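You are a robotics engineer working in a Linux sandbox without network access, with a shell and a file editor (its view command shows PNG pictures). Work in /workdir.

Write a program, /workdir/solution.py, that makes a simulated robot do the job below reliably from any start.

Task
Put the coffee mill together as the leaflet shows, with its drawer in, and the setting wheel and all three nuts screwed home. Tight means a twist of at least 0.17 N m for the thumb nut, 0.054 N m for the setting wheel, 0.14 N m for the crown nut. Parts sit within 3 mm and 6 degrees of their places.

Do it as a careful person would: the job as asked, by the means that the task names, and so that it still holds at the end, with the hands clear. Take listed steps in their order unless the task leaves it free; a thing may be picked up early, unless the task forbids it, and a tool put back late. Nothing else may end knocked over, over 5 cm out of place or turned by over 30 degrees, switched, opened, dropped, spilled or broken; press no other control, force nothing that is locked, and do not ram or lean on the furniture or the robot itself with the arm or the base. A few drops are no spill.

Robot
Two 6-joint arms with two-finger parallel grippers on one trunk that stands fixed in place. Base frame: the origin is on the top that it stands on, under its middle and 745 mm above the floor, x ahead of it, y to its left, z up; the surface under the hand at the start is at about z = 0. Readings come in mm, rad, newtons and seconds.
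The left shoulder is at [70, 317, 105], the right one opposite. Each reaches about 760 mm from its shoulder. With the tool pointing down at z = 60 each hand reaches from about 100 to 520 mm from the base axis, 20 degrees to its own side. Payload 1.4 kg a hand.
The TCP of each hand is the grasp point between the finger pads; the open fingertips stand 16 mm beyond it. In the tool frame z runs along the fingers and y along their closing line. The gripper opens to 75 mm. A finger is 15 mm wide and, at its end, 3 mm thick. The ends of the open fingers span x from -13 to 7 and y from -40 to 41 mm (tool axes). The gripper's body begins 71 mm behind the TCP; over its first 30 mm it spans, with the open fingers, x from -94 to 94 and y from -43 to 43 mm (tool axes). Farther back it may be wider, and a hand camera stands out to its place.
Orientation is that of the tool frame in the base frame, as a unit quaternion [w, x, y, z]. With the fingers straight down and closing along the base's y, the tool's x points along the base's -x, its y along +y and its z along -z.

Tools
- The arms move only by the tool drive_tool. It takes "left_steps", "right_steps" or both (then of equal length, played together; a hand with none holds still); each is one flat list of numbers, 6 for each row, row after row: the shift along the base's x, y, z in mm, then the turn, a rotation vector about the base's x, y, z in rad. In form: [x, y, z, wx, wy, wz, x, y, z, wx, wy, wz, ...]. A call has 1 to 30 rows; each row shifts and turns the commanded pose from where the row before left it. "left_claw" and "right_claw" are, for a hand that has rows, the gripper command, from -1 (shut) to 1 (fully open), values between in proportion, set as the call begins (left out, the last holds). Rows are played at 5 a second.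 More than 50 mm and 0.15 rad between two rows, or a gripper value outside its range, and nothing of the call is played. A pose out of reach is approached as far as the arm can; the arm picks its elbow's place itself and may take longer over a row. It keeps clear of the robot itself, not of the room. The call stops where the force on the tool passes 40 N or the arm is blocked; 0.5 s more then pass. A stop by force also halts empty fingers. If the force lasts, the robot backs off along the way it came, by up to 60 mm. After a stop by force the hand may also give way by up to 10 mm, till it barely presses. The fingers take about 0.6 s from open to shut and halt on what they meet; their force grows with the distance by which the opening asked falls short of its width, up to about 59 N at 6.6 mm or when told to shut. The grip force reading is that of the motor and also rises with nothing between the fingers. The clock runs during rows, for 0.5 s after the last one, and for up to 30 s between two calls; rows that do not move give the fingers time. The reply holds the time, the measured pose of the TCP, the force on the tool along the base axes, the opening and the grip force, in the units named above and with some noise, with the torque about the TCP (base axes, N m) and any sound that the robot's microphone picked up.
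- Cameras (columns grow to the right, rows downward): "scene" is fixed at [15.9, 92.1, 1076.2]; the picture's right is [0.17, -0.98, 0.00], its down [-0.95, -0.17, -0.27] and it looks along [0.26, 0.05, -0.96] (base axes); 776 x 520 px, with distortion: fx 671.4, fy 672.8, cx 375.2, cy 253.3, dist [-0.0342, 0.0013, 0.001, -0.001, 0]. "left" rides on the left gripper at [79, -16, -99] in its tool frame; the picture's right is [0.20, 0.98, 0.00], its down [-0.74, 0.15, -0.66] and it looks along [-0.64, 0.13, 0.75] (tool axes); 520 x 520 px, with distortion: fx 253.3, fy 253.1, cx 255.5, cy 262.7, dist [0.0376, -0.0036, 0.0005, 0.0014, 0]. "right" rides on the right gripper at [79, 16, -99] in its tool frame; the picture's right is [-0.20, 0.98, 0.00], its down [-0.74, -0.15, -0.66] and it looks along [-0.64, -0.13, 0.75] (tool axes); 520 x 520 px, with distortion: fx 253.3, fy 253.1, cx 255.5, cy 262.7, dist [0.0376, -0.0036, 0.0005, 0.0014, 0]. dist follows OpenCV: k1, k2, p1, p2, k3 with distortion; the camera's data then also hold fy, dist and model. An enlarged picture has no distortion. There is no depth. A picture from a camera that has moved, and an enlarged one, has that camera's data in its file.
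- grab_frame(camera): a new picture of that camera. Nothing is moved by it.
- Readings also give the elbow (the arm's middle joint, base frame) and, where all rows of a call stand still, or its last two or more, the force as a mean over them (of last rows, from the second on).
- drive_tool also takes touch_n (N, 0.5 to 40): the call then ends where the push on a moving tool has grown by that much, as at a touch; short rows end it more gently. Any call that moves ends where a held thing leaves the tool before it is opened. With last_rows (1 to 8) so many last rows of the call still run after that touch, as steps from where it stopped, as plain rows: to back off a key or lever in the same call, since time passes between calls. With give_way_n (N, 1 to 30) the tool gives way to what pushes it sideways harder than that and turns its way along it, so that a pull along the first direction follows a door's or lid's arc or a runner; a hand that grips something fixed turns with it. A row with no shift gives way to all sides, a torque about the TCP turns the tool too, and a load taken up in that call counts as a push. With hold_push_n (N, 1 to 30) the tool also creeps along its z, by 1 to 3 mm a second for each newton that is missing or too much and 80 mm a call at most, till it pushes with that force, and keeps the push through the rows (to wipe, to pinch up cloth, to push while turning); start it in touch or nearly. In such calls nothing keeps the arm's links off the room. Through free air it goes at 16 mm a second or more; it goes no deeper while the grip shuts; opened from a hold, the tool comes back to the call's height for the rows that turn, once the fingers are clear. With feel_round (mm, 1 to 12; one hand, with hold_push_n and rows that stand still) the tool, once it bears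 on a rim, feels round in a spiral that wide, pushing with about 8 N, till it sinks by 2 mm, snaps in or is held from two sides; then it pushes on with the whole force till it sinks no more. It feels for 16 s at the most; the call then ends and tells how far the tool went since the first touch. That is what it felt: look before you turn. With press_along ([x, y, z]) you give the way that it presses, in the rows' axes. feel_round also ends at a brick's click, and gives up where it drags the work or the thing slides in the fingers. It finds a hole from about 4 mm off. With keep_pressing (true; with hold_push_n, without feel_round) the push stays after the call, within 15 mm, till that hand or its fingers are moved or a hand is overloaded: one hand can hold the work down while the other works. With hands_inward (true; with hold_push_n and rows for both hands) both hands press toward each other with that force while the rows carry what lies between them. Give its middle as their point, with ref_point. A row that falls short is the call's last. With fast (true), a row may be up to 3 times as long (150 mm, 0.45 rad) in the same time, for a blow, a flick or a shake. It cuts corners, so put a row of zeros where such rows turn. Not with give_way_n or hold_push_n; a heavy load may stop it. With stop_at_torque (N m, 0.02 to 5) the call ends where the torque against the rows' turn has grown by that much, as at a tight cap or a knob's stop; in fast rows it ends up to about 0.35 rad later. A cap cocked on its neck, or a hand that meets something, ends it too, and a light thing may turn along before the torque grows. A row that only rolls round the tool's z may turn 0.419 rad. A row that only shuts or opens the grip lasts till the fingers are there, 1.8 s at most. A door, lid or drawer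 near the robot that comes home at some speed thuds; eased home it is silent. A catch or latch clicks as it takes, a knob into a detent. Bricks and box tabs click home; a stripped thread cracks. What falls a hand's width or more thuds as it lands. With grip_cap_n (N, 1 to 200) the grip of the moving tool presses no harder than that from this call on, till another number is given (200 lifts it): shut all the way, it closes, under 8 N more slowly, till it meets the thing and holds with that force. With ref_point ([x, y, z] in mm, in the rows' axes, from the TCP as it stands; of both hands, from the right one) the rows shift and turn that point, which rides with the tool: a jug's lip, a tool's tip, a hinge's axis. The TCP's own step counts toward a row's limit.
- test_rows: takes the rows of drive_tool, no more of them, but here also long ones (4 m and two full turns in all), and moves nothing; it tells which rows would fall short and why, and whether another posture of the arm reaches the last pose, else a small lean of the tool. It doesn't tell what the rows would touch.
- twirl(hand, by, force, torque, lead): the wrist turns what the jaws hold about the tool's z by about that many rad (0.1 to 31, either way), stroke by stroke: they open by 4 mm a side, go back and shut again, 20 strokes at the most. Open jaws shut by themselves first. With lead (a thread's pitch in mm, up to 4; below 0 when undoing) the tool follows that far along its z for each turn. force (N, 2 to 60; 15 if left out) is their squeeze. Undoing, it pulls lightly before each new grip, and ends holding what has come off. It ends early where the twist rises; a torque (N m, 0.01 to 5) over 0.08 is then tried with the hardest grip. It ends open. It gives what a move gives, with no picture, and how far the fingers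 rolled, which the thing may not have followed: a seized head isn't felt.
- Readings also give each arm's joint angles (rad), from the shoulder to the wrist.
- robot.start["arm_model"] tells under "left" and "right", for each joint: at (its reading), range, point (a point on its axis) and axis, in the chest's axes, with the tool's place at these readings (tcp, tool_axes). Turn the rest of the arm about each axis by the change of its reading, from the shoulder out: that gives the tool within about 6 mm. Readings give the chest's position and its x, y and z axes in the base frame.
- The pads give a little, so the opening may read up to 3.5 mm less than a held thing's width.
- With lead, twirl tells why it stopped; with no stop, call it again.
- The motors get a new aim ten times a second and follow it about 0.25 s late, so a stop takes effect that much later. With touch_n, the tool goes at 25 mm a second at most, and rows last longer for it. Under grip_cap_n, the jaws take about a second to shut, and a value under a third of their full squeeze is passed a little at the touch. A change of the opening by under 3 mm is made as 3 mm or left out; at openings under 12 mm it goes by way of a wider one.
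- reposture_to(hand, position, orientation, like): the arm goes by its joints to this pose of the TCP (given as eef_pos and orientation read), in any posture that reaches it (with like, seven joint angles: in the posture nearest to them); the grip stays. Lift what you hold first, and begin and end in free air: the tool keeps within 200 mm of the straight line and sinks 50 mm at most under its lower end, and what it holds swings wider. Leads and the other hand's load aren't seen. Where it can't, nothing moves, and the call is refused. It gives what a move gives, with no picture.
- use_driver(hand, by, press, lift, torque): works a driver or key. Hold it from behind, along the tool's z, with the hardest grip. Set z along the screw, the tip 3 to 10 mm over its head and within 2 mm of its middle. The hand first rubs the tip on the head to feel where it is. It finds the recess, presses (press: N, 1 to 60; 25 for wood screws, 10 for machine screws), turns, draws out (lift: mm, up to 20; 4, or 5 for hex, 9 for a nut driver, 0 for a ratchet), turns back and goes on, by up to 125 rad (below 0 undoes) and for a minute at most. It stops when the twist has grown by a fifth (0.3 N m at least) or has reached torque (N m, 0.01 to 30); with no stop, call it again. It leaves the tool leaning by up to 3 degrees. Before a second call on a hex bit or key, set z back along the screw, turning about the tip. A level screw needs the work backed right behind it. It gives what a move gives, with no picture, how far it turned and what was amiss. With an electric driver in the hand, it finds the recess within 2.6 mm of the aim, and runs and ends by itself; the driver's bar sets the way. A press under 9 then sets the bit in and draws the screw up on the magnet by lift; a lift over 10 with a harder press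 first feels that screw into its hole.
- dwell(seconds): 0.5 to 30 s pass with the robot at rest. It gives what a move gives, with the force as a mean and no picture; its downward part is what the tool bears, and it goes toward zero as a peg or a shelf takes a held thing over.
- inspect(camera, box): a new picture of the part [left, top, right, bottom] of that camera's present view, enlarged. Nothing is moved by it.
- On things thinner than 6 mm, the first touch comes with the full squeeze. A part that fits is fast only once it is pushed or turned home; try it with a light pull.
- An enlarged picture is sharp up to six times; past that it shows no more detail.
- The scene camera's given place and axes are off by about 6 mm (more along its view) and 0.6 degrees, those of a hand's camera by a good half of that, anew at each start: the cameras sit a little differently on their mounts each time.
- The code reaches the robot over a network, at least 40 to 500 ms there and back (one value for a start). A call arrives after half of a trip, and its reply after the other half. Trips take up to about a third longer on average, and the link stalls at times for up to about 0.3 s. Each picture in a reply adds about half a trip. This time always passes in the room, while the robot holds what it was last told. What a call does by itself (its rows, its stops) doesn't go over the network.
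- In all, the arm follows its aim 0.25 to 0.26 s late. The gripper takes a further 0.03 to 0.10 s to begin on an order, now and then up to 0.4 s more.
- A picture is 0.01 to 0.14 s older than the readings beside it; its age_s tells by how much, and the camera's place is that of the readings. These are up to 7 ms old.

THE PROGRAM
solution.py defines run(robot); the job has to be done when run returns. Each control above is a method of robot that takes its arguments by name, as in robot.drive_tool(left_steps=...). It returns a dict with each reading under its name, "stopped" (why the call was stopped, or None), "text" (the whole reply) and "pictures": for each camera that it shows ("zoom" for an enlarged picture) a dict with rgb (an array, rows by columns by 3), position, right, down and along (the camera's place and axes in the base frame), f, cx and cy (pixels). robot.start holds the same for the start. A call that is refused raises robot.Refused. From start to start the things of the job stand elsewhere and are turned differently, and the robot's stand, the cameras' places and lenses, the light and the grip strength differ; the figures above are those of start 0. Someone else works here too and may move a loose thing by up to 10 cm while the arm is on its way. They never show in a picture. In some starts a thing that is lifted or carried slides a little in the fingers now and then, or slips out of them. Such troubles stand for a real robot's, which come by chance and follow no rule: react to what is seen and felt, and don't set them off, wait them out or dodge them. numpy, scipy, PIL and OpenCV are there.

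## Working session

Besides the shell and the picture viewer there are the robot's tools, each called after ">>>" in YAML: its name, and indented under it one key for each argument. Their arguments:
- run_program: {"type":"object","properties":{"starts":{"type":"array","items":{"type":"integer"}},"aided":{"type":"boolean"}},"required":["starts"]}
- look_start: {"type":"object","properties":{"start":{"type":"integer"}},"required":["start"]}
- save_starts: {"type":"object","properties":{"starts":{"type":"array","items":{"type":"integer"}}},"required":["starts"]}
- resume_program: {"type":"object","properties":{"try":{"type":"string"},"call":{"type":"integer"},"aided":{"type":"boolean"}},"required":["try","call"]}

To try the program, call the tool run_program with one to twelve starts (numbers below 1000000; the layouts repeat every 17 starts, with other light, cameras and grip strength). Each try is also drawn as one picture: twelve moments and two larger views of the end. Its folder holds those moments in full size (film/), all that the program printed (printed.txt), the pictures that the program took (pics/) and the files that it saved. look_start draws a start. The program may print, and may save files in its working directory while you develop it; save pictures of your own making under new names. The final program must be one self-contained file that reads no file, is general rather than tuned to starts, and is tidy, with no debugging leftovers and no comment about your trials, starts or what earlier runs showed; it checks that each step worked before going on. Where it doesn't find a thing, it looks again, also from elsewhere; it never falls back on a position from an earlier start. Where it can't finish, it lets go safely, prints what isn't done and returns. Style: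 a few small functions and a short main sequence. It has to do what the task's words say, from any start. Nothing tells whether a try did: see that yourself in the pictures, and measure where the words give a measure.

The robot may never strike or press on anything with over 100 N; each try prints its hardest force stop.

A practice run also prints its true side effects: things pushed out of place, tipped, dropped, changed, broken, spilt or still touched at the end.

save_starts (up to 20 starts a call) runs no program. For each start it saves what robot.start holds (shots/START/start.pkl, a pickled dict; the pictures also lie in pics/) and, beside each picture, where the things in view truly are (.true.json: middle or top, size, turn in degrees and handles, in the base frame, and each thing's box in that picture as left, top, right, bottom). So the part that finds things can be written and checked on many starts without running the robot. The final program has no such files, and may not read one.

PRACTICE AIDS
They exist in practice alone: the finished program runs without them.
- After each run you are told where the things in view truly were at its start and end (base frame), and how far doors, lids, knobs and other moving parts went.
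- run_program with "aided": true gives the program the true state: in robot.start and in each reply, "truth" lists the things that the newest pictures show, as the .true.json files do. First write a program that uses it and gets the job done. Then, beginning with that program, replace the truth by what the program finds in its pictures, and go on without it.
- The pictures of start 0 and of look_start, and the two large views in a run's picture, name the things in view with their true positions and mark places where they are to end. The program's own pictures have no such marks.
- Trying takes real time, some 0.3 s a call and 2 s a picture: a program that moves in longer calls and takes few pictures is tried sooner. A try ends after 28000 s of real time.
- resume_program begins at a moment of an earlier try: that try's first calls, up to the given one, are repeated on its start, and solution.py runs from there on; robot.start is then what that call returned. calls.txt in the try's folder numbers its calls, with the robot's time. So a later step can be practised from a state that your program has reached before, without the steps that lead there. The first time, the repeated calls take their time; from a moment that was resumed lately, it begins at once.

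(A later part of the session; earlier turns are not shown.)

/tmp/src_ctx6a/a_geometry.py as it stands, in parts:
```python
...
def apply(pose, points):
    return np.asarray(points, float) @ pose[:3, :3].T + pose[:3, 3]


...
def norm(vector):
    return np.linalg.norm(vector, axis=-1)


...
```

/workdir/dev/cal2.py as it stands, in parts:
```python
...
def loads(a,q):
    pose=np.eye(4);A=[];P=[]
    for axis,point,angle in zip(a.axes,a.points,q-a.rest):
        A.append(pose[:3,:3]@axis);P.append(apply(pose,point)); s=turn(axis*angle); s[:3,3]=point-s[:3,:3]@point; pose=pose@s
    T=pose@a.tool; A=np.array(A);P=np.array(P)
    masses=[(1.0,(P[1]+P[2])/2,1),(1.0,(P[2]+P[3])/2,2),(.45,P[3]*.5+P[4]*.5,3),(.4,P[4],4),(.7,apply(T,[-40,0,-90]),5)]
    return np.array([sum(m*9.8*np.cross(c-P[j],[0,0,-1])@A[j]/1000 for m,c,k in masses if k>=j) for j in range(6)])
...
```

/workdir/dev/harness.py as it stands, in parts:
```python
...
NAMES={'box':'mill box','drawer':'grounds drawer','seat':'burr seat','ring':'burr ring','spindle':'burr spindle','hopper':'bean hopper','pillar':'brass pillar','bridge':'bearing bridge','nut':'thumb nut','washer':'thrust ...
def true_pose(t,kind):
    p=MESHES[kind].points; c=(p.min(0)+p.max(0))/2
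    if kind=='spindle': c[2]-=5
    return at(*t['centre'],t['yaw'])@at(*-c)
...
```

>>> run_program:
  starts: [119,120,121,122,123,124,125,126,129,130,132,133]
  aided: true

```text
start 119: the program ran to its end; ended at 2019 s after 1112 calls; force stops 0; side effects: none; picture: runs/046_start119/film.png
truly, at the start (base frame, mm): mill box middle [335.0, 201.0, 69.0], turned -58.0 degrees; grounds drawer middle [273.0, 498.0, 29.0], turned -83.0 degrees; burr seat middle [297.0, 366.0, 21.0], turned 7.0 degrees; burr ring middle [420.0, 451.0, 18.0], turned -83.0 degrees; burr spindle middle [435.0, 376.0, 64.0], turned -83.0 degrees; bean hopper middle [447.0, -203.0, 24.0], turned -90.0 degrees; brass pillar middle [412.0, 553.0, 33.0], turned -83.0 degrees; brass pillar middle [418.0, 507.0, 33.0], turned -83.0 degrees; bearing bridge middle [416.0, -113.0, 19.0], turned 0.0 degrees; thrust washer middle [281.0, -114.0, 18.0], turned -90.0 degrees; mill crank middle [355.0, -50.0, 34.0], turned 0.0 degrees; thumb nut middle [267.0, -174.0, 14.0], turned -90.0 degrees; thumb nut middle [267.0, -229.0, 14.0], turned -90.0 degrees; setting wheel middle [332.0, -168.0, 13.0], turned -90.0 degrees; crown nut middle [332.0, -228.0, 17.0], turned -90.0 degrees; crank board middle [367.0, -138.0, 8.0], turned -90.0 degrees
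truly, at the end (base frame, mm): mill box middle [232.0, 84.0, 69.0], turned -92.0 degrees; grounds drawer middle [217.0, 83.0, 31.0], turned -92.0 degrees; burr seat middle [241.0, 84.0, 66.0], turned -92.0 degrees; burr ring middle [241.0, 84.0, 77.0], turned 178.0 degrees; burr spindle middle [241.0, 83.0, 111.0], turned -174.0 degrees; bean hopper middle [240.0, 83.0, 97.0], turned -92.0 degrees; brass pillar middle [243.0, 133.0, 92.0], turned -173.0 degrees; brass pillar middle [240.0, 34.0, 92.0], turned 175.0 degrees; bearing bridge middle [241.0, 84.0, 120.0], turned 88.0 degrees; mill crank middle [241.0, 63.0, 161.0], turned -91.0 degrees; thumb nut middle [242.0, 133.0, 129.0], turned -42.0 degrees; thumb nut middle [239.0, 34.0, 129.0], turned 39.0 degrees; setting wheel middle [241.0, 83.0, 133.0], turned -83.0 degrees; crown nut middle [241.0, 83.0, 160.0], turned 103.0 degrees; burr board middle [345.0, 445.0, 11.0], turned -83.0 degrees
Trouble with the burr seat: the box isn't where it was.
Trouble with the second thumb nut: the second thumb nut has slipped.

start 120: the program ran to its end; ended at 325 s after 224 calls; force stops 0; side effects: none; picture: runs/046_start120/film.png
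truly, at the start (base frame, mm): mill box middle [395.0, -87.0, 69.0], turned -66.0 degrees; grounds drawer middle [296.0, 275.0, 29.0], turned -94.0 degrees; burr seat middle [294.0, 141.0, 21.0], turned -4.0 degrees; burr ring middle [431.0, 200.0, 18.0], turned -94.0 degrees; burr spindle middle [431.0, 124.0, 64.0], turned -94.0 degrees; bean hopper middle [425.0, -420.0, 24.0], turned -91.0 degrees; brass pillar middle [443.0, 302.0, 33.0], turned -94.0 degrees; brass pillar middle [440.0, 256.0, 33.0], turned -94.0 degrees; bearing bridge middle [398.0, -330.0, 19.0], turned -1.0 degrees; thrust washer middle [263.0, -326.0, 18.0], turned -91.0 degrees; mill crank middle [338.0, -265.0, 34.0], turned -1.0 degrees; thumb nut middle [246.0, -386.0, 14.0], turned -91.0 degrees; thumb nut middle [245.0, -441.0, 14.0], turned -91.0 degrees; setting wheel middle [311.0, -383.0, 13.0], turned -91.0 degrees; crown nut middle [310.0, -442.0, 17.0], turned -91.0 degrees; crank board middle [347.0, -353.0, 8.0], turned -91.0 degrees
truly, at the end (base frame, mm): mill box middle [327.0, -66.0, 69.0], turned -116.0 degrees; grounds drawer middle [296.0, 275.0, 29.0], turned -94.0 degrees; burr seat middle [294.0, 141.0, 21.0], turned -4.0 degrees; burr ring middle [431.0, 200.0, 18.0], turned -94.0 degrees; burr spindle middle [431.0, 124.0, 64.0], turned -94.0 degrees; bean hopper middle [425.0, -420.0, 24.0], turned -91.0 degrees; brass pillar middle [443.0, 302.0, 33.0], turned -94.0 degrees; brass pillar middle [440.0, 256.0, 33.0], turned -94.0 degrees; bearing bridge middle [398.0, -330.0, 19.0], turned -1.0 degrees; thrust washer middle [263.0, -326.0, 18.0], turned -91.0 degrees; mill crank middle [338.0, -265.0, 34.0], turned -1.0 degrees; thumb nut middle [246.0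, -386.0, 14.0], turned -91.0 degrees; thumb nut middle [245.0, -441.0, 14.0], turned -91.0 degrees; setting wheel middle [311.0, -383.0, 13.0], turned -91.0 degrees; crown nut middle [310.0, -442.0, 17.0], turned -91.0 degrees; burr board middle [356.0, 209.0, 11.0], turned -94.0 degrees
Trouble with the drawer: the fingers missed the drawer.
Trouble with the drawer: the fingers missed the drawer.
Trouble with the drawer: the fingers missed the drawer.
Trouble with the drawer: the fingers missed the drawer.
Stopped: the drawer couldn't be put on. Not done: drawer, burr seat, burr ring, spindle, hopper, first pillar, second pillar, bridge, first thumb nut, second thumb nut, thrust washer, setting wheel, crank, crown nut.

start 121: the program ran to its end; ended at 1635 s after 1112 calls; force stops 0; side effects: none; picture: runs/046_start121/film.png
truly, at the start (base frame, mm): mill box middle [290.0, 180.0, 69.0], turned -92.0 degrees; grounds drawer middle [255.0, 519.0, 29.0], turned -85.0 degrees; burr seat middle [274.0, 386.0, 21.0], turned 5.0 degrees; burr ring middle [400.0, 466.0, 18.0], turned -85.0 degrees; burr spindle middle [413.0, 391.0, 64.0], turned -85.0 degrees; bean hopper middle [443.0, -175.0, 24.0], turned -88.0 degrees; brass pillar middle [396.0, 568.0, 33.0], turned -85.0 degrees; brass pillar middle [400.0, 523.0, 33.0], turned -85.0 degrees; bearing bridge middle [410.0, -86.0, 19.0], turned 2.0 degrees; thrust washer middle [275.0, -90.0, 18.0], turned -88.0 degrees; mill crank middle [347.0, -25.0, 34.0], turned 2.0 degrees; thumb nut middle [262.0, -151.0, 14.0], turned -88.0 degrees; thumb nut middle [264.0, -206.0, 14.0], turned -88.0 degrees; setting wheel middle [327.0, -144.0, 13.0], turned -88.0 degrees; crown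 nut middle [329.0, -204.0, 17.0], turned -88.0 degrees; burr board middle [325.0, 463.0, 11.0], turned -85.0 degrees
truly, at the end (base frame, mm): mill box middle [250.0, 104.0, 69.0], turned -81.0 degrees; grounds drawer middle [230.0, 100.0, 31.0], turned -80.0 degrees; burr seat middle [258.0, 105.0, 66.0], turned -81.0 degrees; burr ring middle [259.0, 105.0, 77.0], turned -170.0 degrees; burr spindle middle [258.0, 105.0, 111.0], turned -174.0 degrees; bean hopper middle [259.0, 106.0, 97.0], turned -80.0 degrees; brass pillar middle [250.0, 155.0, 92.0], turned -167.0 degrees; brass pillar middle [266.0, 56.0, 92.0], turned -176.0 degrees; bearing bridge middle [258.0, 105.0, 120.0], turned -80.0 degrees; mill crank middle [261.0, 85.0, 161.0], turned -80.0 degrees; thumb nut middle [250.0, 155.0, 129.0], turned -46.0 degrees; thumb nut middle [266.0, 56.0, 129.0], turned -58.0 degrees; setting wheel middle [258.0, 105.0, 133.0], turned -48.0 degrees; crown nut middle [258.0, 105.0, 160.0], turned 64.0 degrees; burr board middle [325.0, 463.0, 11.0], turned -85.0 degrees
Trouble with the burr seat: the burr seat doesn't go down.

start 122: the program ran to its end; ended at 1595 s after 1056 calls; force stops 0; side effects: none; picture: runs/046_start122/film.png
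truly, at the start (base frame, mm): mill box middle [380.0, 196.0, 69.0], turned -71.0 degrees; grounds drawer middle [288.0, 544.0, 29.0], turned -96.0 degrees; burr seat middle [279.0, 410.0, 21.0], turned -6.0 degrees; burr ring middle [419.0, 463.0, 18.0], turned -96.0 degrees; burr spindle middle [415.0, 387.0, 64.0], turned -96.0 degrees; bean hopper middle [429.0, -186.0, 24.0], turned -94.0 degrees; brass pillar middle [435.0, 563.0, 33.0], turned -96.0 degrees; brass pillar middle [430.0, 518.0, 33.0], turned -96.0 degrees; bearing bridge middle [405.0, -94.0, 19.0], turned -4.0 degrees; thrust washer middle [271.0, -84.0, 18.0], turned -94.0 degrees; mill crank middle [349.0, -27.0, 34.0], turned -4.0 degrees; thumb nut middle [251.0, -143.0, 14.0], turned -94.0 degrees; thumb nut middle [247.0, -198.0, 14.0], turned -94.0 degrees; setting wheel middle [317.0, -143.0, 13.0], turned -94.0 degrees; crown nut middle [312.0, -203.0, 17.0], turned -94.0 degrees; crank board middle [354.0, -116.0, 8.0], turned -94.0 degrees
truly, at the end (base frame, mm): mill box middle [259.0, 104.0, 69.0], turned -80.0 degrees; grounds drawer middle [244.0, 101.0, 31.0], turned -80.0 degrees; burr seat middle [267.0, 106.0, 66.0], turned -80.0 degrees; burr ring middle [267.0, 106.0, 77.0], turned -170.0 degrees; burr spindle middle [268.0, 106.0, 111.0], turned 100.0 degrees; bean hopper middle [267.0, 106.0, 97.0], turned -81.0 degrees; brass pillar middle [259.0, 155.0, 92.0], turned -175.0 degrees; brass pillar middle [276.0, 57.0, 92.0], turned 169.0 degrees; bearing bridge middle [268.0, 105.0, 120.0], turned -80.0 degrees; mill crank middle [272.0, 86.0, 161.0], turned -79.0 degrees; thumb nut middle [259.0, 155.0, 129.0], turned -39.0 degrees; thumb nut middle [276.0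, 56.0, 129.0], turned -48.0 degrees; setting wheel middle [268.0, 106.0, 133.0], turned -138.0 degrees; crown nut middle [268.0, 106.0, 160.0], turned 67.0 degrees; burr board middle [344.0, 476.0, 11.0], turned -96.0 degrees
Trouble with the thrust washer: the fingers missed the thrust washer.
Trouble with the crown nut: the crown nut isn't where it was.

start 123: the program ran to its end; ended at 458 s after 330 calls; force stops 0; side effects: cm hopper is still touched; picture: runs/046_start123/film.png
truly, at the start (base frame, mm): mill box middle [380.0, 207.0, 69.0], turned -60.0 degrees; grounds drawer middle [283.0, 537.0, 29.0], turned -92.0 degrees; burr seat middle [285.0, 403.0, 21.0], turned -2.0 degrees; burr ring middle [420.0, 467.0, 18.0], turned -92.0 degrees; burr spindle middle [423.0, 391.0, 64.0], turned -92.0 degrees; bean hopper middle [428.0, -171.0, 24.0], turned -89.0 degrees; brass pillar middle [429.0, 569.0, 33.0], turned -92.0 degrees; brass pillar middle [427.0, 523.0, 33.0], turned -92.0 degrees; bearing bridge middle [395.0, -82.0, 19.0], turned 1.0 degrees; thrust washer middle [260.0, -85.0, 18.0], turned -89.0 degrees; mill crank middle [333.0, -21.0, 34.0], turned 1.0 degrees; thumb nut middle [247.0, -146.0, 14.0], turned -89.0 degrees; thumb nut middle [248.0, -201.0, 14.0], turned -89.0 degrees; setting wheel middle [312.0, -139.0, 13.0], turned -89.0 degrees; crown nut middle [313.0, -199.0, 17.0], turned -89.0 degrees; crank board middle [346.0, -108.0, 8.0], turned -89.0 degrees
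truly, at the end (base frame, mm): mill box middle [250.0, 106.0, 69.0], turned -79.0 degrees; grounds drawer middle [234.0, 103.0, 31.0], turned -79.0 degrees; burr seat middle [258.0, 108.0, 67.0], turned -79.0 degrees; burr ring middle [258.0, 108.0, 77.0], turned -169.0 degrees; burr spindle middle [258.0, 108.0, 111.0], turned -154.0 degrees; bean hopper middle [421.0, -169.0, 24.0], turned -90.0 degrees; brass pillar middle [429.0, 569.0, 33.0], turned -92.0 degrees; brass pillar middle [427.0, 523.0, 33.0], turned -92.0 degrees; bearing bridge middle [395.0, -82.0, 19.0], turned 1.0 degrees; thrust washer middle [260.0, -85.0, 18.0], turned -89.0 degrees; mill crank middle [333.0, -21.0, 34.0], turned 1.0 degrees; thumb nut middle [247.0, -146.0, 14.0], turned -89.0 degrees; thumb nut middle [248.0, -201.0, 14.0], turned -89.0 degrees; setting wheel middle [312.0, -139.0, 13.0], turned -89.0 degrees; crown nut middle [313.0, -199.0, 17.0], turned -89.0 degrees; crank board middle [346.0, -108.0, 8.0], turned -89.0 degrees
Trouble with the hopper: the fingers missed the hopper.
Trouble with the hopper: the fingers missed the hopper.
Trouble with the hopper: the fingers missed the hopper.
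Trouble with the hopper: the fingers missed the hopper.
Stopped: the hopper couldn't be put on. Not done: hopper, first pillar, second pillar, bridge, first thumb nut, second thumb nut, thrust washer, setting wheel, crank, crown nut.

start 124: the program ran to its end; ended at 285 s after 191 calls; force stops 0; side effects: none; picture: runs/046_start124/film.png
truly, at the start (base frame, mm): mill box middle [322.0, 195.0, 69.0], turned -96.0 degrees; grounds drawer middle [285.0, 524.0, 29.0], turned -89.0 degrees; burr seat middle [294.0, 390.0, 21.0], turned 1.0 degrees; burr ring middle [426.0, 461.0, 18.0], turned -89.0 degrees; burr spindle middle [432.0, 385.0, 64.0], turned -89.0 degrees; bean hopper middle [446.0, -169.0, 24.0], turned -90.0 degrees; brass pillar middle [428.0, 563.0, 33.0], turned -89.0 degrees; brass pillar middle [429.0, 517.0, 33.0], turned -89.0 degrees; bearing bridge middle [415.0, -79.0, 19.0], turned 0.0 degrees; thrust washer middle [280.0, -80.0, 18.0], turned -90.0 degrees; mill crank middle [354.0, -16.0, 34.0], turned 0.0 degrees; thumb nut middle [266.0, -140.0, 14.0], turned -90.0 degrees; thumb nut middle [266.0, -195.0, 14.0], turned -90.0 degrees; setting wheel middle [331.0, -134.0, 13.0], turned -90.0 degrees; crown nut middle [331.0, -194.0, 17.0], turned -90.0 degrees; crank board middle [365.0, -104.0, 8.0], turned -90.0 degrees
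truly, at the end (base frame, mm): mill box middle [260.0, 109.0, 69.0], turned -77.0 degrees; grounds drawer middle [243.0, 105.0, 31.0], turned -77.0 degrees; burr seat middle [318.0, 336.0, 14.0], turned -9.0 degrees; burr ring middle [426.0, 461.0, 18.0], turned -89.0 degrees; burr spindle middle [432.0, 385.0, 64.0], turned -89.0 degrees; bean hopper middle [446.0, -169.0, 24.0], turned -90.0 degrees; brass pillar middle [428.0, 563.0, 33.0], turned -89.0 degrees; brass pillar middle [429.0, 517.0, 33.0], turned -89.0 degrees; bearing bridge middle [415.0, -79.0, 19.0], turned 0.0 degrees; thrust washer middle [280.0, -80.0, 18.0], turned -90.0 degrees; mill crank middle [354.0, -16.0, 34.0], turned 0.0 degrees; thumb nut middle [266.0, -140.0, 14.0], turned -90.0 degrees; thumb nut middle [266.0, -195.0, 14.0], turned -90.0 degrees; setting wheel middle [331.0, -134.0, 13.0], turned -90.0 degrees; crown nut middle [331.0, -194.0, 17.0], turned -90.0 degrees; burr board middle [351.0, 463.0, 11.0], turned -89.0 degrees
Trouble with the burr seat: the left hand was stopped: stopped in row 7 (left hand): the held thing left the tool; the commanded pose is now the measured one.

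start 125: the program ran to its end; ended at 2343 s after 1663 calls; force stops 0; side effects: cm crank is still touched; picture: runs/046_start125/film.png
truly, at the start (base frame, mm): mill box middle [377.0, 183.0, 69.0], turned -96.0 degrees; grounds drawer middle [283.0, 522.0, 29.0], turned -94.0 degrees; burr seat middle [280.0, 388.0, 21.0], turned -4.0 degrees; burr ring middle [418.0, 446.0, 18.0], turned -94.0 degrees; burr spindle middle [417.0, 370.0, 64.0], turned -94.0 degrees; bean hopper middle [421.0, -191.0, 24.0], turned -88.0 degrees; brass pillar middle [430.0, 548.0, 33.0], turned -94.0 degrees; brass pillar middle [427.0, 502.0, 33.0], turned -94.0 degrees; bearing bridge middle [389.0, -102.0, 19.0], turned 2.0 degrees; thrust washer middle [254.0, -106.0, 18.0], turned -88.0 degrees; mill crank middle [326.0, -41.0, 34.0], turned 2.0 degrees; thumb nut middle [241.0, -166.0, 14.0], turned -88.0 degrees; thumb nut middle [242.0, -221.0, 14.0], turned -88.0 degrees; setting wheel middle [305.0, -159.0, 13.0], turned -88.0 degrees; crown nut middle [307.0, -219.0, 17.0], turned -88.0 degrees; crank board middle [340.0, -128.0, 8.0], turned -88.0 degrees
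truly, at the end (base frame, mm): mill box middle [224.0, 74.0, 69.0], turned -91.0 degrees; grounds drawer middle [198.0, 75.0, 31.0], turned -92.0 degrees; burr seat middle [232.0, 73.0, 66.0], turned -91.0 degrees; burr ring middle [232.0, 73.0, 77.0], turned 179.0 degrees; burr spindle middle [233.0, 73.0, 111.0], turned 169.0 degrees; bean hopper middle [232.0, 73.0, 97.0], turned -91.0 degrees; brass pillar middle [233.0, 123.0, 92.0], turned 168.0 degrees; brass pillar middle [231.0, 23.0, 92.0], turned -179.0 degrees; bearing bridge middle [232.0, 73.0, 120.0], turned -91.0 degrees; thrust washer middle [232.0, 73.0, 125.0], turned -62.0 degrees; mill crank middle [234.0, 56.0, 180.0], turned -90.0 degrees; thumb nut middle [234.0, 124.0, 129.0], turned -38.0 degrees; thumb nut middle [232.0, 24.0, 129.0], turned -51.0 degrees; setting wheel middle [233.0, 73.0, 133.0], turned -84.0 degrees; crown nut middle [307.0, -219.0, 17.0], turned -88.0 degrees; crank board middle [340.0, -128.0, 8.0], turned -88.0 degrees
Trouble with the drawer: the drawer isn't on the mill.
Trouble with the drawer: the drawer isn't where it was.
Trouble with the drawer: the drawer isn't where it was.
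Trouble with the first pillar: the first pillar doesn't go down.
Trouble with the bridge: the bridge doesn't go down.
Trouble with the bridge: the bridge doesn't go down.
Trouble with the thrust washer: the fingers missed the thrust washer.
Trouble with the thrust washer: the thrust washer has slipped.
Trouble with the crank: the crank doesn't go down.
Trouble with the crank: the crank doesn't go down.
Trouble with the crank: the crank doesn't go down.
Trouble with the crank: the crank doesn't go down.
Stopped: the crank couldn't be put on. Not done: crank, crown nut.

start 126: the program ran to its end; ended at 1456 s after 1015 calls; force stops 0; side effects: none; picture: runs/046_start126/film.png
truly, at the start (base frame, mm): mill box middle [377.0, 193.0, 69.0], turned -107.0 degrees; grounds drawer middle [294.0, 518.0, 29.0], turned -95.0 degrees; burr seat middle [290.0, 384.0, 21.0], turned -5.0 degrees; burr ring middle [428.0, 442.0, 18.0], turned -95.0 degrees; burr spindle middle [427.0, 365.0, 64.0], turned -95.0 degrees; bean hopper middle [425.0, -161.0, 24.0], turned -89.0 degrees; brass pillar middle [441.0, 543.0, 33.0], turned -95.0 degrees; brass pillar middle [437.0, 497.0, 33.0], turned -95.0 degrees; bearing bridge middle [393.0, -72.0, 19.0], turned 1.0 degrees; thrust washer middle [258.0, -76.0, 18.0], turned -89.0 degrees; mill crank middle [330.0, -11.0, 34.0], turned 1.0 degrees; thumb nut middle [245.0, -136.0, 14.0], turned -89.0 degrees; thumb nut middle [246.0, -191.0, 14.0], turned -89.0 degrees; setting wheel middle [309.0, -129.0, 13.0], turned -89.0 degrees; crown nut middle [311.0, -189.0, 17.0], turned -89.0 degrees; crank board middle [344.0, -98.0, 8.0], turned -89.0 degrees
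truly, at the end (base frame, mm): mill box middle [260.0, 117.0, 69.0], turned -80.0 degrees; grounds drawer middle [246.0, 114.0, 31.0], turned -79.0 degrees; burr seat middle [269.0, 118.0, 66.0], turned -80.0 degrees; burr ring middle [269.0, 119.0, 77.0], turned -169.0 degrees; burr spindle middle [269.0, 118.0, 111.0], turned -170.0 degrees; bean hopper middle [269.0, 119.0, 97.0], turned -78.0 degrees; brass pillar middle [260.0, 168.0, 92.0], turned -171.0 degrees; brass pillar middle [278.0, 69.0, 92.0], turned -168.0 degrees; bearing bridge middle [269.0, 118.0, 120.0], turned -79.0 degrees; mill crank middle [273.0, 98.0, 161.0], turned -80.0 degrees; thumb nut middle [260.0, 168.0, 129.0], turned -27.0 degrees; thumb nut middle [278.0, 69.0, 129.0], turned -42.0 degrees; setting wheel middle [269.0, 118.0, 133.0], turned -43.0 degrees; crown nut middle [269.0, 118.0, 160.0], turned -10.0 degrees; burr board middle [353.0, 451.0, 11.0], turned -95.0 degrees

start 129: the program ran to its end; ended at 312 s after 207 calls; force stops 0; side effects: none; picture: runs/046_start129/film.png
truly, at the start (base frame, mm): mill box middle [219.0, 204.0, 69.0], turned -73.0 degrees; grounds drawer middle [189.0, 539.0, 29.0], turned -93.0 degrees; burr seat middle [188.0, 404.0, 21.0], turned -3.0 degrees; burr ring middle [324.0, 465.0, 18.0], turned -93.0 degrees; burr spindle middle [325.0, 389.0, 64.0], turned -93.0 degrees; bean hopper middle [335.0, -199.0, 24.0], turned -88.0 degrees; brass pillar middle [335.0, 566.0, 33.0], turned -93.0 degrees; brass pillar middle [332.0, 521.0, 33.0], turned -93.0 degrees; bearing bridge middle [302.0, -110.0, 19.0], turned 2.0 degrees; thrust washer middle [167.0, -114.0, 18.0], turned -88.0 degrees; mill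 crank middle [239.0, -49.0, 34.0], turned 2.0 degrees; thumb nut middle [154.0, -175.0, 14.0], turned -88.0 degrees; thumb nut middle [156.0, -230.0, 14.0], turned -88.0 degrees; setting wheel middle [219.0, -167.0, 13.0], turned -88.0 degrees; crown nut middle [221.0, -227.0, 17.0], turned -88.0 degrees; burr board middle [250.0, 473.0, 11.0], turned -93.0 degrees
truly, at the end (base frame, mm): mill box middle [231.0, 94.0, 69.0], turned -90.0 degrees; grounds drawer middle [215.0, 94.0, 31.0], turned -90.0 degrees; burr seat middle [255.0, 350.0, 16.0], turned -28.0 degrees; burr ring middle [324.0, 465.0, 18.0], turned -93.0 degrees; burr spindle middle [325.0, 389.0, 64.0], turned -93.0 degrees; bean hopper middle [335.0, -199.0, 24.0], turned -88.0 degrees; brass pillar middle [335.0, 566.0, 33.0], turned -93.0 degrees; brass pillar middle [332.0, 521.0, 33.0], turned -93.0 degrees; bearing bridge middle [302.0, -110.0, 19.0], turned 2.0 degrees; thrust washer middle [167.0, -114.0, 18.0], turned -88.0 degrees; mill crank middle [239.0, -49.0, 34.0], turned 2.0 degrees; thumb nut middle [154.0, -175.0, 14.0], turned -88.0 degrees; burr board middle [250.0, 473.0, 11.0], turned -93.0 degrees; yellow t-shirt middle [504.0, 528.0, 32.0], its own corners (two of the hem, then the upper outer ends) [[469.0, 524.0, 2.0], [501.0, 511.0, 1.0], [564.0, 443.0, 1.0], [479.0, 626.0, 5.0]], the middle of its top edge [545.0, 551.0, 2.0], 19% lying open; leaflet middle [516.0, 180.0, 133.0], turned -90.0 degrees
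Trouble with the burr seat: the left hand was stopped: stopped in row 11 (left hand): the held thing left the tool; the commanded pose is now the measured one.

start 130: the program ran to its end; ended at 390 s after 271 calls; force stops 0; side effects: none; picture: runs/046_start130/film.png
truly, at the start (base frame, mm): mill box middle [317.0, -96.0, 69.0], turned -89.0 degrees; grounds drawer middle [244.0, 302.0, 29.0], turned -97.0 degrees; burr seat middle [233.0, 168.0, 21.0], turned -7.0 degrees; burr ring middle [374.0, 219.0, 18.0], turned -97.0 degrees; burr spindle middle [369.0, 143.0, 64.0], turned -97.0 degrees; bean hopper middle [389.0, -404.0, 24.0], turned -90.0 degrees; brass pillar middle [391.0, 320.0, 33.0], turned -97.0 degrees; brass pillar middle [386.0, 274.0, 33.0], turned -97.0 degrees; bearing bridge middle [359.0, -314.0, 19.0], turned 0.0 degrees; thrust washer middle [224.0, -314.0, 18.0], turned -90.0 degrees; mill crank middle [298.0, -251.0, 34.0], turned 0.0 degrees; thumb nut middle [209.0, -374.0, 14.0], turned -90.0 degrees; setting wheel middle [274.0, -369.0, 13.0], turned -90.0 degrees; crown nut middle [274.0, -429.0, 17.0], turned -90.0 degrees; crank board middle [309.0, -339.0, 8.0], turned -90.0 degrees; burr board middle [300.0, 233.0, 11.0], turned -97.0 degrees
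truly, at the end (base frame, mm): mill box middle [417.0, -130.0, 69.0], turned -114.0 degrees; grounds drawer middle [322.0, -88.0, 27.0], turned -114.0 degrees; burr seat middle [233.0, 168.0, 21.0], turned -7.0 degrees; burr ring middle [374.0, 219.0, 18.0], turned -97.0 degrees; burr spindle middle [369.0, 143.0, 64.0], turned -97.0 degrees; bean hopper middle [389.0, -407.0, 24.0], turned -91.0 degrees; brass pillar middle [391.0, 320.0, 33.0], turned -97.0 degrees; brass pillar middle [386.0, 274.0, 33.0], turned -97.0 degrees; bearing bridge middle [360.0, -316.0, 19.0], turned -1.0 degrees; thrust washer middle [225.0, -315.0, 18.0], turned -91.0 degrees; mill crank middle [300.0, -253.0, 34.0], turned -1.0 degrees; thumb nut middle [209.0, -375.0, 14.0], turned -91.0 degrees; setting wheel middle [274.0, -370.0, 13.0], turned -91.0 degrees; crown nut middle [274.0, -430.0, 17.0], turned -91.0 degrees; crank board middle [310.0, -341.0, 8.0], turned -91.0 degrees; burr board middle [300.0, 233.0, 11.0], turned -97.0 degrees
Trouble with the drawer: the drawer doesn't sit right.
Trouble with the drawer: the drawer isn't where it was.
Trouble with the drawer: the drawer isn't where it was.
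Trouble with the drawer: the drawer isn't where it was.
Stopped: the drawer couldn't be put on. Not done: drawer, burr seat, burr ring, spindle, hopper, first pillar, second pillar, bridge, first thumb nut, second thumb nut, thrust washer, setting wheel, crank, crown nut.

start 132: the program ran to its end; ended at 322 s after 182 calls; force stops 0; side effects: none; picture: runs/046_start132/film.png
truly, at the start (base frame, mm): mill box middle [350.0, -71.0, 69.0], turned -81.0 degrees; grounds drawer middle [282.0, 305.0, 29.0], turned -97.0 degrees; burr seat middle [271.0, 171.0, 21.0], turned -7.0 degrees; burr ring middle [412.0, 222.0, 18.0], turned -97.0 degrees; burr spindle middle [407.0, 146.0, 64.0], turned -97.0 degrees; bean hopper middle [424.0, -389.0, 24.0], turned -85.0 degrees; brass pillar middle [430.0, 323.0, 33.0], turned -97.0 degrees; brass pillar middle [424.0, 277.0, 33.0], turned -97.0 degrees; bearing bridge middle [386.0, -302.0, 19.0], turned 5.0 degrees; thrust washer middle [252.0, -313.0, 18.0], turned -85.0 degrees; mill crank middle [320.0, -244.0, 34.0], turned 5.0 degrees; thumb nut middle [242.0, -374.0, 14.0], turned -85.0 degrees; thumb nut middle [246.0, -429.0, 14.0], turned -85.0 degrees; setting wheel middle [306.0, -364.0, 13.0], turned -85.0 degrees; crown nut middle [311.0, -424.0, 17.0], turned -85.0 degrees; crank board middle [339.0, -331.0, 8.0], turned -85.0 degrees
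truly, at the end (base frame, mm): mill box middle [321.0, -74.0, 69.0], turned -119.0 degrees; grounds drawer middle [282.0, 305.0, 29.0], turned -97.0 degrees; burr seat middle [271.0, 171.0, 21.0], turned -7.0 degrees; burr ring middle [412.0, 222.0, 18.0], turned -97.0 degrees; burr spindle middle [407.0, 146.0, 64.0], turned -97.0 degrees; bean hopper middle [424.0, -389.0, 24.0], turned -85.0 degrees; brass pillar middle [430.0, 323.0, 33.0], turned -97.0 degrees; brass pillar middle [424.0, 277.0, 33.0], turned -97.0 degrees; bearing bridge middle [386.0, -302.0, 19.0], turned 5.0 degrees; thrust washer middle [252.0, -313.0, 18.0], turned -85.0 degrees; mill crank middle [320.0, -244.0, 34.0], turned 5.0 degrees; thumb nut middle [242.0, -374.0, 14.0], turned -85.0 degrees; thumb nut middle [246.0, -429.0, 14.0], turned -85.0 degrees; setting wheel middle [306.0, -364.0, 13.0], turned -85.0 degrees; crown nut middle [311.0, -424.0, 17.0], turned -85.0 degrees; burr board middle [338.0, 235.0, 11.0], turned -97.0 degrees
Trouble with the drawer: the fingers missed the drawer.
Trouble with the drawer: the left hand was stopped: it fell short.
Trouble with the drawer: the left hand was stopped: it fell short.
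Trouble with the drawer: the left hand was stopped: it fell short.
Stopped: the drawer couldn't be put on. Not done: drawer, burr seat, burr ring, spindle, hopper, first pillar, second pillar, bridge, first thumb nut, second thumb nut, thrust washer, setting wheel, crank, crown nut.

start 133: the program ran to its end; ended at 1831 s after 1027 calls; force stops 0; side effects: none; picture: runs/046_start133/film.png
truly, at the start (base frame, mm): mill box middle [196.0, 213.0, 69.0], turned -90.0 degrees; grounds drawer middle [195.0, 535.0, 29.0], turned -92.0 degrees; burr seat middle [197.0, 401.0, 21.0], turned -2.0 degrees; burr ring middle [332.0, 464.0, 18.0], turned -92.0 degrees; burr spindle middle [335.0, 388.0, 64.0], turned -92.0 degrees; bean hopper middle [330.0, -170.0, 24.0], turned -95.0 degrees; brass pillar middle [341.0, 566.0, 33.0], turned -92.0 degrees; brass pillar middle [339.0, 520.0, 33.0], turned -92.0 degrees; bearing bridge middle [307.0, -78.0, 19.0], turned -5.0 degrees; thrust washer middle [172.0, -67.0, 18.0], turned -95.0 degrees; mill crank middle [251.0, -10.0, 34.0], turned -5.0 degrees; thumb nut middle [153.0, -125.0, 14.0], turned -95.0 degrees; thumb nut middle [148.0, -180.0, 14.0], turned -95.0 degrees; setting wheel middle [218.0, -126.0, 13.0], turned -95.0 degrees; crown nut middle [213.0, -185.0, 17.0], turned -95.0 degrees; burr board middle [257.0, 471.0, 11.0], turned -92.0 degrees
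truly, at the end (base frame, mm): mill box middle [251.0, 136.0, 69.0], turned -79.0 degrees; grounds drawer middle [229.0, 132.0, 31.0], turned -78.0 degrees; burr seat middle [259.0, 138.0, 66.0], turned -79.0 degrees; burr ring middle [260.0, 138.0, 77.0], turned -169.0 degrees; burr spindle middle [259.0, 138.0, 111.0], turned -168.0 degrees; bean hopper middle [260.0, 139.0, 97.0], turned 11.0 degrees; brass pillar middle [249.0, 187.0, 92.0], turned -169.0 degrees; brass pillar middle [268.0, 89.0, 92.0], turned 176.0 degrees; bearing bridge middle [259.0, 138.0, 120.0], turned -79.0 degrees; mill crank middle [263.0, 119.0, 161.0], turned -79.0 degrees; thumb nut middle [250.0, 187.0, 129.0], turned -17.0 degrees; thumb nut middle [268.0, 88.0, 129.0], turned -36.0 degrees; setting wheel middle [259.0, 138.0, 133.0], turned -64.0 degrees; crown nut middle [259.0, 138.0, 160.0], turned -27.0 degrees; burr board middle [257.0, 471.0, 11.0], turned -92.0 degrees
Trouble with the bridge: the left hand was stopped: stopped in row 3 (left hand): the held thing left the tool; the commanded pose is now the measured one.
```

```bash
cd /workdir; tail -20 /tmp/mem.log | grep Mem; pkill -f "sleep 300"; cat runs/046_start119/out.txt | cut -c1-200
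```

```text
Mem:            3984         416        3566          13         251        3568
Mem:            3984         400        3605          13         206        3584
Mem:            3984         377        3627          13         205        3606
Mem:            3984         356        3635          13         232        3627
[4 t=12] overview 4
[4 t=12] leaflet [[771.0, 422.0], [521.0, 422.0], [521.0, 1.0], [771.0, 1.0]]
[8 t=12] 16 things
[57 t=144] cal [3 1 3 3 4 2 2 2 2 4 2 6 4 1 6 2 2 2 7 3 2 1 2 1] (344.2,208.4,0.0 yaw -57.9 tilt 0.0) (5.1,0.8,0.0 yaw 0.6 tilt 0.0)
[95 t=174] saved cal call 95
[95 t=174] == drawer cpu 12
[101 t=203]    MOVED mill box [335. 201.  69.] [330. 109.  69.] -81.0 0
[102 t=204]    MOVED mill box [330. 109.  69.] [329.  96.  69.] -81.0 0
[109 t=211]   box left (335.0,90.0,0.0 yaw -90.0 tilt 0.0) (340.1,96.1,-1.3 yaw -81.2 tilt 0.0)
[122 t=238]   box left (335.0,90.0,0.0 yaw -90.0 tilt 0.0) (336.4,91.4,-1.1 yaw -89.9 tilt 0.0)
[130 t=253]   took left 16.5 r 244 spin 45 hold [ 1. -1. -1. -0.  0.  1.]
[166 t=306]   sits True [ 0.7 -0.5  0.   0.   0.  -0.2] [([1.0, -60.1, 10.8], 0.0, 0)]
[166 t=306] == burr seat cpu 22
[180 t=333] TROUBLE the box isn't where it was ['draw_near', 'move_box', 'slide_box', 'sight'] [([297.0, 366.0, 21.0], 7.0, 0, [16.0, 25.0])]
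[190 t=353] find box 186 [([323.0, 91.0, 69.0], -89.0, 0, [0.0, 138.0])]
[195 t=353] find burr seat 191 [([297.0, 366.0, 21.0], 7.0, 0, [16.0, 25.0])]
[195 t=353] == burr seat cpu 26
[202 t=385]    MOVED mill box [322.  91.  69.] [238.  89.  69.] -90.0 0
[209 t=393]   box left (230.0,90.0,0.0 yaw -90.0 tilt 0.0) (238.5,87.3,-1.5 yaw -89.5 tilt 0.0)
[218 t=408]   took left 61.6 r 244 spin 9 hold [ 0. -0. -0.  1.  0.  0.]
[261 t=460]   sits True [-0.6 -0.2  0.   0.   0.  -0.2] [([0.0, 0.5, 62.5], 0.0, 0)]
[261 t=460] == burr ring cpu 33
[270 t=478]   took left 51.1 r 384 spin 16 hold [ 0. -2. -1. -1.  0.  0.]
[291 t=506]   sits True [ -0.3  -0.2   0.    0.    0.  -89.8] [([0.0, 0.5, 67.0], -90.0, 0)]
[291 t=506] == spindle cpu 37
[300 t=521]   took left 8.9 r 378 spin 4 hold [ 0. -1. -1.  0.  0.  0.]
[317 t=544]   sits True [ -0.7   0.1   0.4   0.2  -0.2 -45.9] [([-1.0, 0.5, 69.5], -45.0, 0)]
[317 t=544] == hopper cpu 40
[326 t=564]   took right 35.0 r 395 spin 2 hold [-0. -1. -2. -1. -0.  0.]
[370 t=633]   sits True [ 0.2 -0.8  0.   0.   0.  -0.1] [([0.0, -0.5, 81.0], 0.0, 0)]
[370 t=633] == first pillar cpu 47
[380 t=651]   took left 12.3 r 432 spin 5 hold [ 1. -2.  1. -1.  0. -0.]
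[410 t=696]   sits True [  0.    0.    0.    0.    0.  -74.7] [([-49.0, 0.5, 66.6], -81.0, 0), ([-420.0, 181.5, 7.6], 7.0, 0)]
[410 t=696] == second pillar cpu 54
[419 t=712]   took left 12.5 r 413 spin 11 hold [-0.  1.  4.  0.  0. -0.]
[449 t=756]   sits True [  0.    0.    0.   -0.   -0.  -90.7] [([-49.0, 0.5, 66.6], -81.0, 0), ([50.0, 1.5, 66.6], -93.0, 0)]
[449 t=756] == bridge cpu 59
[458 t=776]   took right 19.2 r 397 spin 27 hold [ 1.  0.  2.  0.  2. -0.]
[500 t=829]   sits True [ -0.4  -0.6   0.    0.    0.  179.9] [([0.0, 0.5, 118.0], -180.0, 0)]
[500 t=829] == first thumb nut cpu 68
[511 t=853]   took left 22.2 r 516 spin 6 hold [ 0. -0.  1. -0.  0. -0.]
[601 t=1043]    >> drive_tool stopped in row 17 (left hand): the torque grew by the amount asked; the commanded pose is now the measured one stopped in row 17 (left hand): the torque grew by the amoun
[604 t=1047]   tighten True 123.1
[608 t=1050]   sits True [ 0.   0.  -0.3  0.   0.  61.9] [([-50.3, -0.3, 123.0], 50.0, 0), ([314.6, 38.5, 8.0], 2.0, 0)]
[608 t=1050] == second thumb nut cpu 80
[615 t=1065]    >> drive_tool stopped in row 2 (right hand): the held thing left the tool; the commanded pose is now the measured one stopped in row 2 (right hand): the held thing left the tool; the c
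[616 t=1065] TROUBLE the second thumb nut has slipped ['fetch', 'put_aside', 'take', 'check_hold', '<genexpr>', 'held'] [([241.0, 137.0, 129.0], -42.0, 0, [123.0, 135.0]), ([263.0, -229.0, 14.0], -97.
[617 t=1067]    >> drive_tool stopped in row 1 (right hand): the held thing left the tool; the commanded pose is now the measured one stopped in row 1 (right hand): the held thing left the tool; the c
[628 t=1087] find box 624 [([231.0, 87.0, 69.0], -92.0, 0, [0.0, 138.0])]
[633 t=1087] find second thumb nut 629 [([241.0, 137.0, 129.0], -42.0, 0, [123.0, 135.0]), ([263.0, -229.0, 14.0], -97.0, 0, [8.0, 20.0])]
[633 t=1087] == second thumb nut cpu 82
[642 t=1109]   took right 23.0 r 212 spin 4 hold [-1.  1. -1. -0. -0.  0.]
[657 t=1146]   took left 22.2 r 318 spin 8 hold [ 0. -2.  0. -2. -1.  0.]
[742 t=1331]    >> drive_tool stopped in row 17 (left hand): the torque grew by the amount asked; the commanded pose is now the measured one stopped in row 17 (left hand): the torque grew by the amoun
[745 t=1335]   tighten True 123.1
[749 t=1337]   sits True [  0.    0.   -0.3   0.    0.  147.1] [([-50.2, 0.6, 123.0], 49.0, 0), ([49.9, -0.6, 123.0], 130.0, 0)]
[749 t=1337] == thrust washer cpu 98
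[760 t=1358]   took left 19.4 r 468 spin 14 hold [-2. -1.  1. -0. -1. -0.]
[784 t=1390]   sits True [ 0.   0.   0.   0.   0.  30.3] [([-0.2, 0.5, 123.0], 19.0, 0)]
[784 t=1390] == setting wheel cpu 105
[793 t=1410]   took left 31.4 r 539 spin 1 hold [-0. -0.  1. -0. -0. -1.]
[894 t=1593]   tighten True 126.8
[898 t=1596]   sits True [ 0.   0.   0.6  0.   0.  41.7] [([-1.2, 0.5, 128.0], 16.0, 0)]
[898 t=1596] == crank cpu 121
[914 t=1629]   took left 19.6 r 439 spin 52 hold [ 0. -0. -1.  0.  0.  0.]
[935 t=1660]   sits True [0.  0.  0.  0.  0.  0.2] [([-0.5, 0.8, 143.0], 0.0, 0)]
[935 t=1660] == crown nut cpu 127
[943 t=1676]   took right 19.6 r 278 spin 1 hold [-1.  1. -1.  0.  0.  0.]
[960 t=1719]   took left 20.3 r 301 spin 1 hold [ 0.  2.  1. -1.  0.  1.]
[1083 t=1962]   tighten True 150.6
[1087 t=1964]   sits True [   0.     0.     0.7   -0.    -0.  -176.1] [([-0.3, 0.5, 151.5], -42.0, 0)]
[1108 t=1996]   crank 0.3 [([0.4, 0.9, 143.0], 1.0, 0, [143.0, 179.0])]
```

```bash
cd /workdir && cat > dev/track.py <<'E'
"""track.py run name: prints the true place of a thing on the mill whenever it changes."""
from harness import *
run,kind=sys.argv[1:3]; tol=float(sys.argv[3]) if len(sys.argv)>3 else 1.8
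last=None; B=None; out=[]
for l in open(glob.glob(f'/workdir/runs/{run}*')[0]+'/log.jsonl'):
    d=json.loads(l); T=d['r'].get('truth') or []
    b=[t for t in T if t['name']=='mill box']; c=[t for t in T if t['name']==NAMES[kind]]
    if b and c:
        B=true_pose(b[0],'box'); B[2,3]=0; p=apply(inv(B),true_pose(c[0],kind)[:3,3])
        if norm(p[:2])<200 and (last is None or norm(p-last)>tol): last=p; out.append(f"{d['n']}:{p.round(1).tolist()}")
print(run,' '.join(out))
E
cd dev; for s in 119 121 122 125 126 133; do python track.py 046_start$s drawer | tr ' ' '\n' | tail -n +2 | tr '\n' ' ' | sed 's/, /,/g' | awk '{for(i=(NF>9?NF-8:1);i<=NF;i++) printf "%s ",$i; print ""}'; grep "==" ../runs/046_start$s/out.txt | sed 's/ t=.*== /:/; s/ cpu.*//; s/\[//' | tr '\n' ' '; echo; done
```

```text
143:[-1.0,-173.2,11.8] 144:[1.0,-171.2,14.8] 145:[0.0,-173.2,14.8] 148:[1.0,-170.2,13.8] 151:[1.0,-151.2,14.8] 154:[1.0,-111.2,11.8] 157:[1.0,-73.1,12.8] 160:[0.0,-60.1,10.8] 204:[1.0,-62.2,10.8] 
95:drawer 166:burr seat 195:burr seat 261:burr ring 291:spindle 317:hopper 370:first pillar 410:second pillar 449:bridge 500:first thumb nut 608:second thumb nut 633:second thumb nut 749:thrust washer 784:setting wheel 898:crank 935:crown nut 
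121:[-7.0,-173.2,16.8] 127:[-1.0,-172.2,13.8] 131:[0.0,-151.2,12.8] 134:[0.0,-113.2,11.8] 137:[1.0,-74.1,10.8] 140:[1.0,-61.1,10.8] 143:[-0.7,-62.1,10.8] 146:[1.0,-61.1,10.8] 159:[0.3,-65.6,10.8] 
98:drawer 152:burr seat 276:burr seat 314:burr ring 342:spindle 371:hopper 406:first pillar 447:second pillar 486:bridge 543:first thumb nut 643:second thumb nut 741:thrust washer 775:setting wheel 876:crank 918:crown nut 
106:[-8.2,-171.3,17.8] 111:[1.3,-171.4,16.8] 113:[0.0,-172.0,13.8] 116:[-1.7,-152.4,12.8] 119:[-0.1,-117.0,10.8] 122:[0.4,-72.7,11.8] 125:[-0.5,-61.0,10.8] 129:[1.4,-61.3,10.8] 518:[-0.1,-62.4,10.8] 
96:drawer 137:burr seat 196:burr ring 222:spindle 249:hopper 299:first pillar 341:second pillar 384:bridge 439:first thumb nut 540:second thumb nut 638:thrust washer 663:thrust washer 704:setting wheel 815:crank 860:crown nut 879:crown nut 
270:[-0.0,-66.2,14.8] 273:[0.7,-64.2,11.8] 279:[0.7,-61.2,10.8] 288:[0.0,-71.2,10.8] 292:[-1.7,-72.1,10.8] 480:[0.5,-72.1,10.8] 957:[-1.7,-72.1,10.8] 976:[0.5,-72.1,10.8] 1004:[-1.2,-71.2,10.8] 
95:drawer 176:drawer 195:drawer 214:drawer 282:burr seat 336:burr ring 361:spindle 393:hopper 426:first pillar 520:first pillar 555:second pillar 595:bridge 697:bridge 850:bridge 920:first thumb nut 1021:second thumb nut 1131:thrust washer 1155:thrust washer 1181:thrust washer 1224:setting wheel 1337:crank 1432:crank 1512:crank 1588:crank 
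127:[0.0,-171.2,14.8] 135:[2.5,-152.1,12.8] 138:[1.8,-111.1,12.8] 141:[1.5,-73.1,10.8] 144:[1.3,-61.1,10.8] 488:[-0.7,-60.3,10.8] 502:[0.7,-61.4,10.8] 539:[-0.7,-60.3,10.8] 962:[1.0,-61.4,10.8] 
96:drawer 156:burr seat 215:burr ring 255:spindle 284:hopper 316:first pillar 358:second pillar 396:bridge 448:first thumb nut 547:second thumb nut 659:thrust washer 708:setting wheel 813:crank 849:crown nut 
122:[-6.3,-176.1,14.8] 128:[-1.2,-171.1,14.8] 129:[-0.2,-170.2,12.8] 133:[0.2,-150.2,12.8] 136:[0.8,-112.2,11.8] 139:[-0.4,-71.1,11.8] 142:[0.7,-61.2,10.8] 161:[1.5,-66.5,10.8] 164:[1.4,-68.7,10.8] 
99:drawer 154:burr seat 211:burr ring 235:spindle 263:hopper 294:first pillar 330:second pillar 371:bridge 399:bridge 445:first thumb nut 551:second thumb nut 651:thrust washer 695:setting wheel 809:crank 857:crown nut 
```

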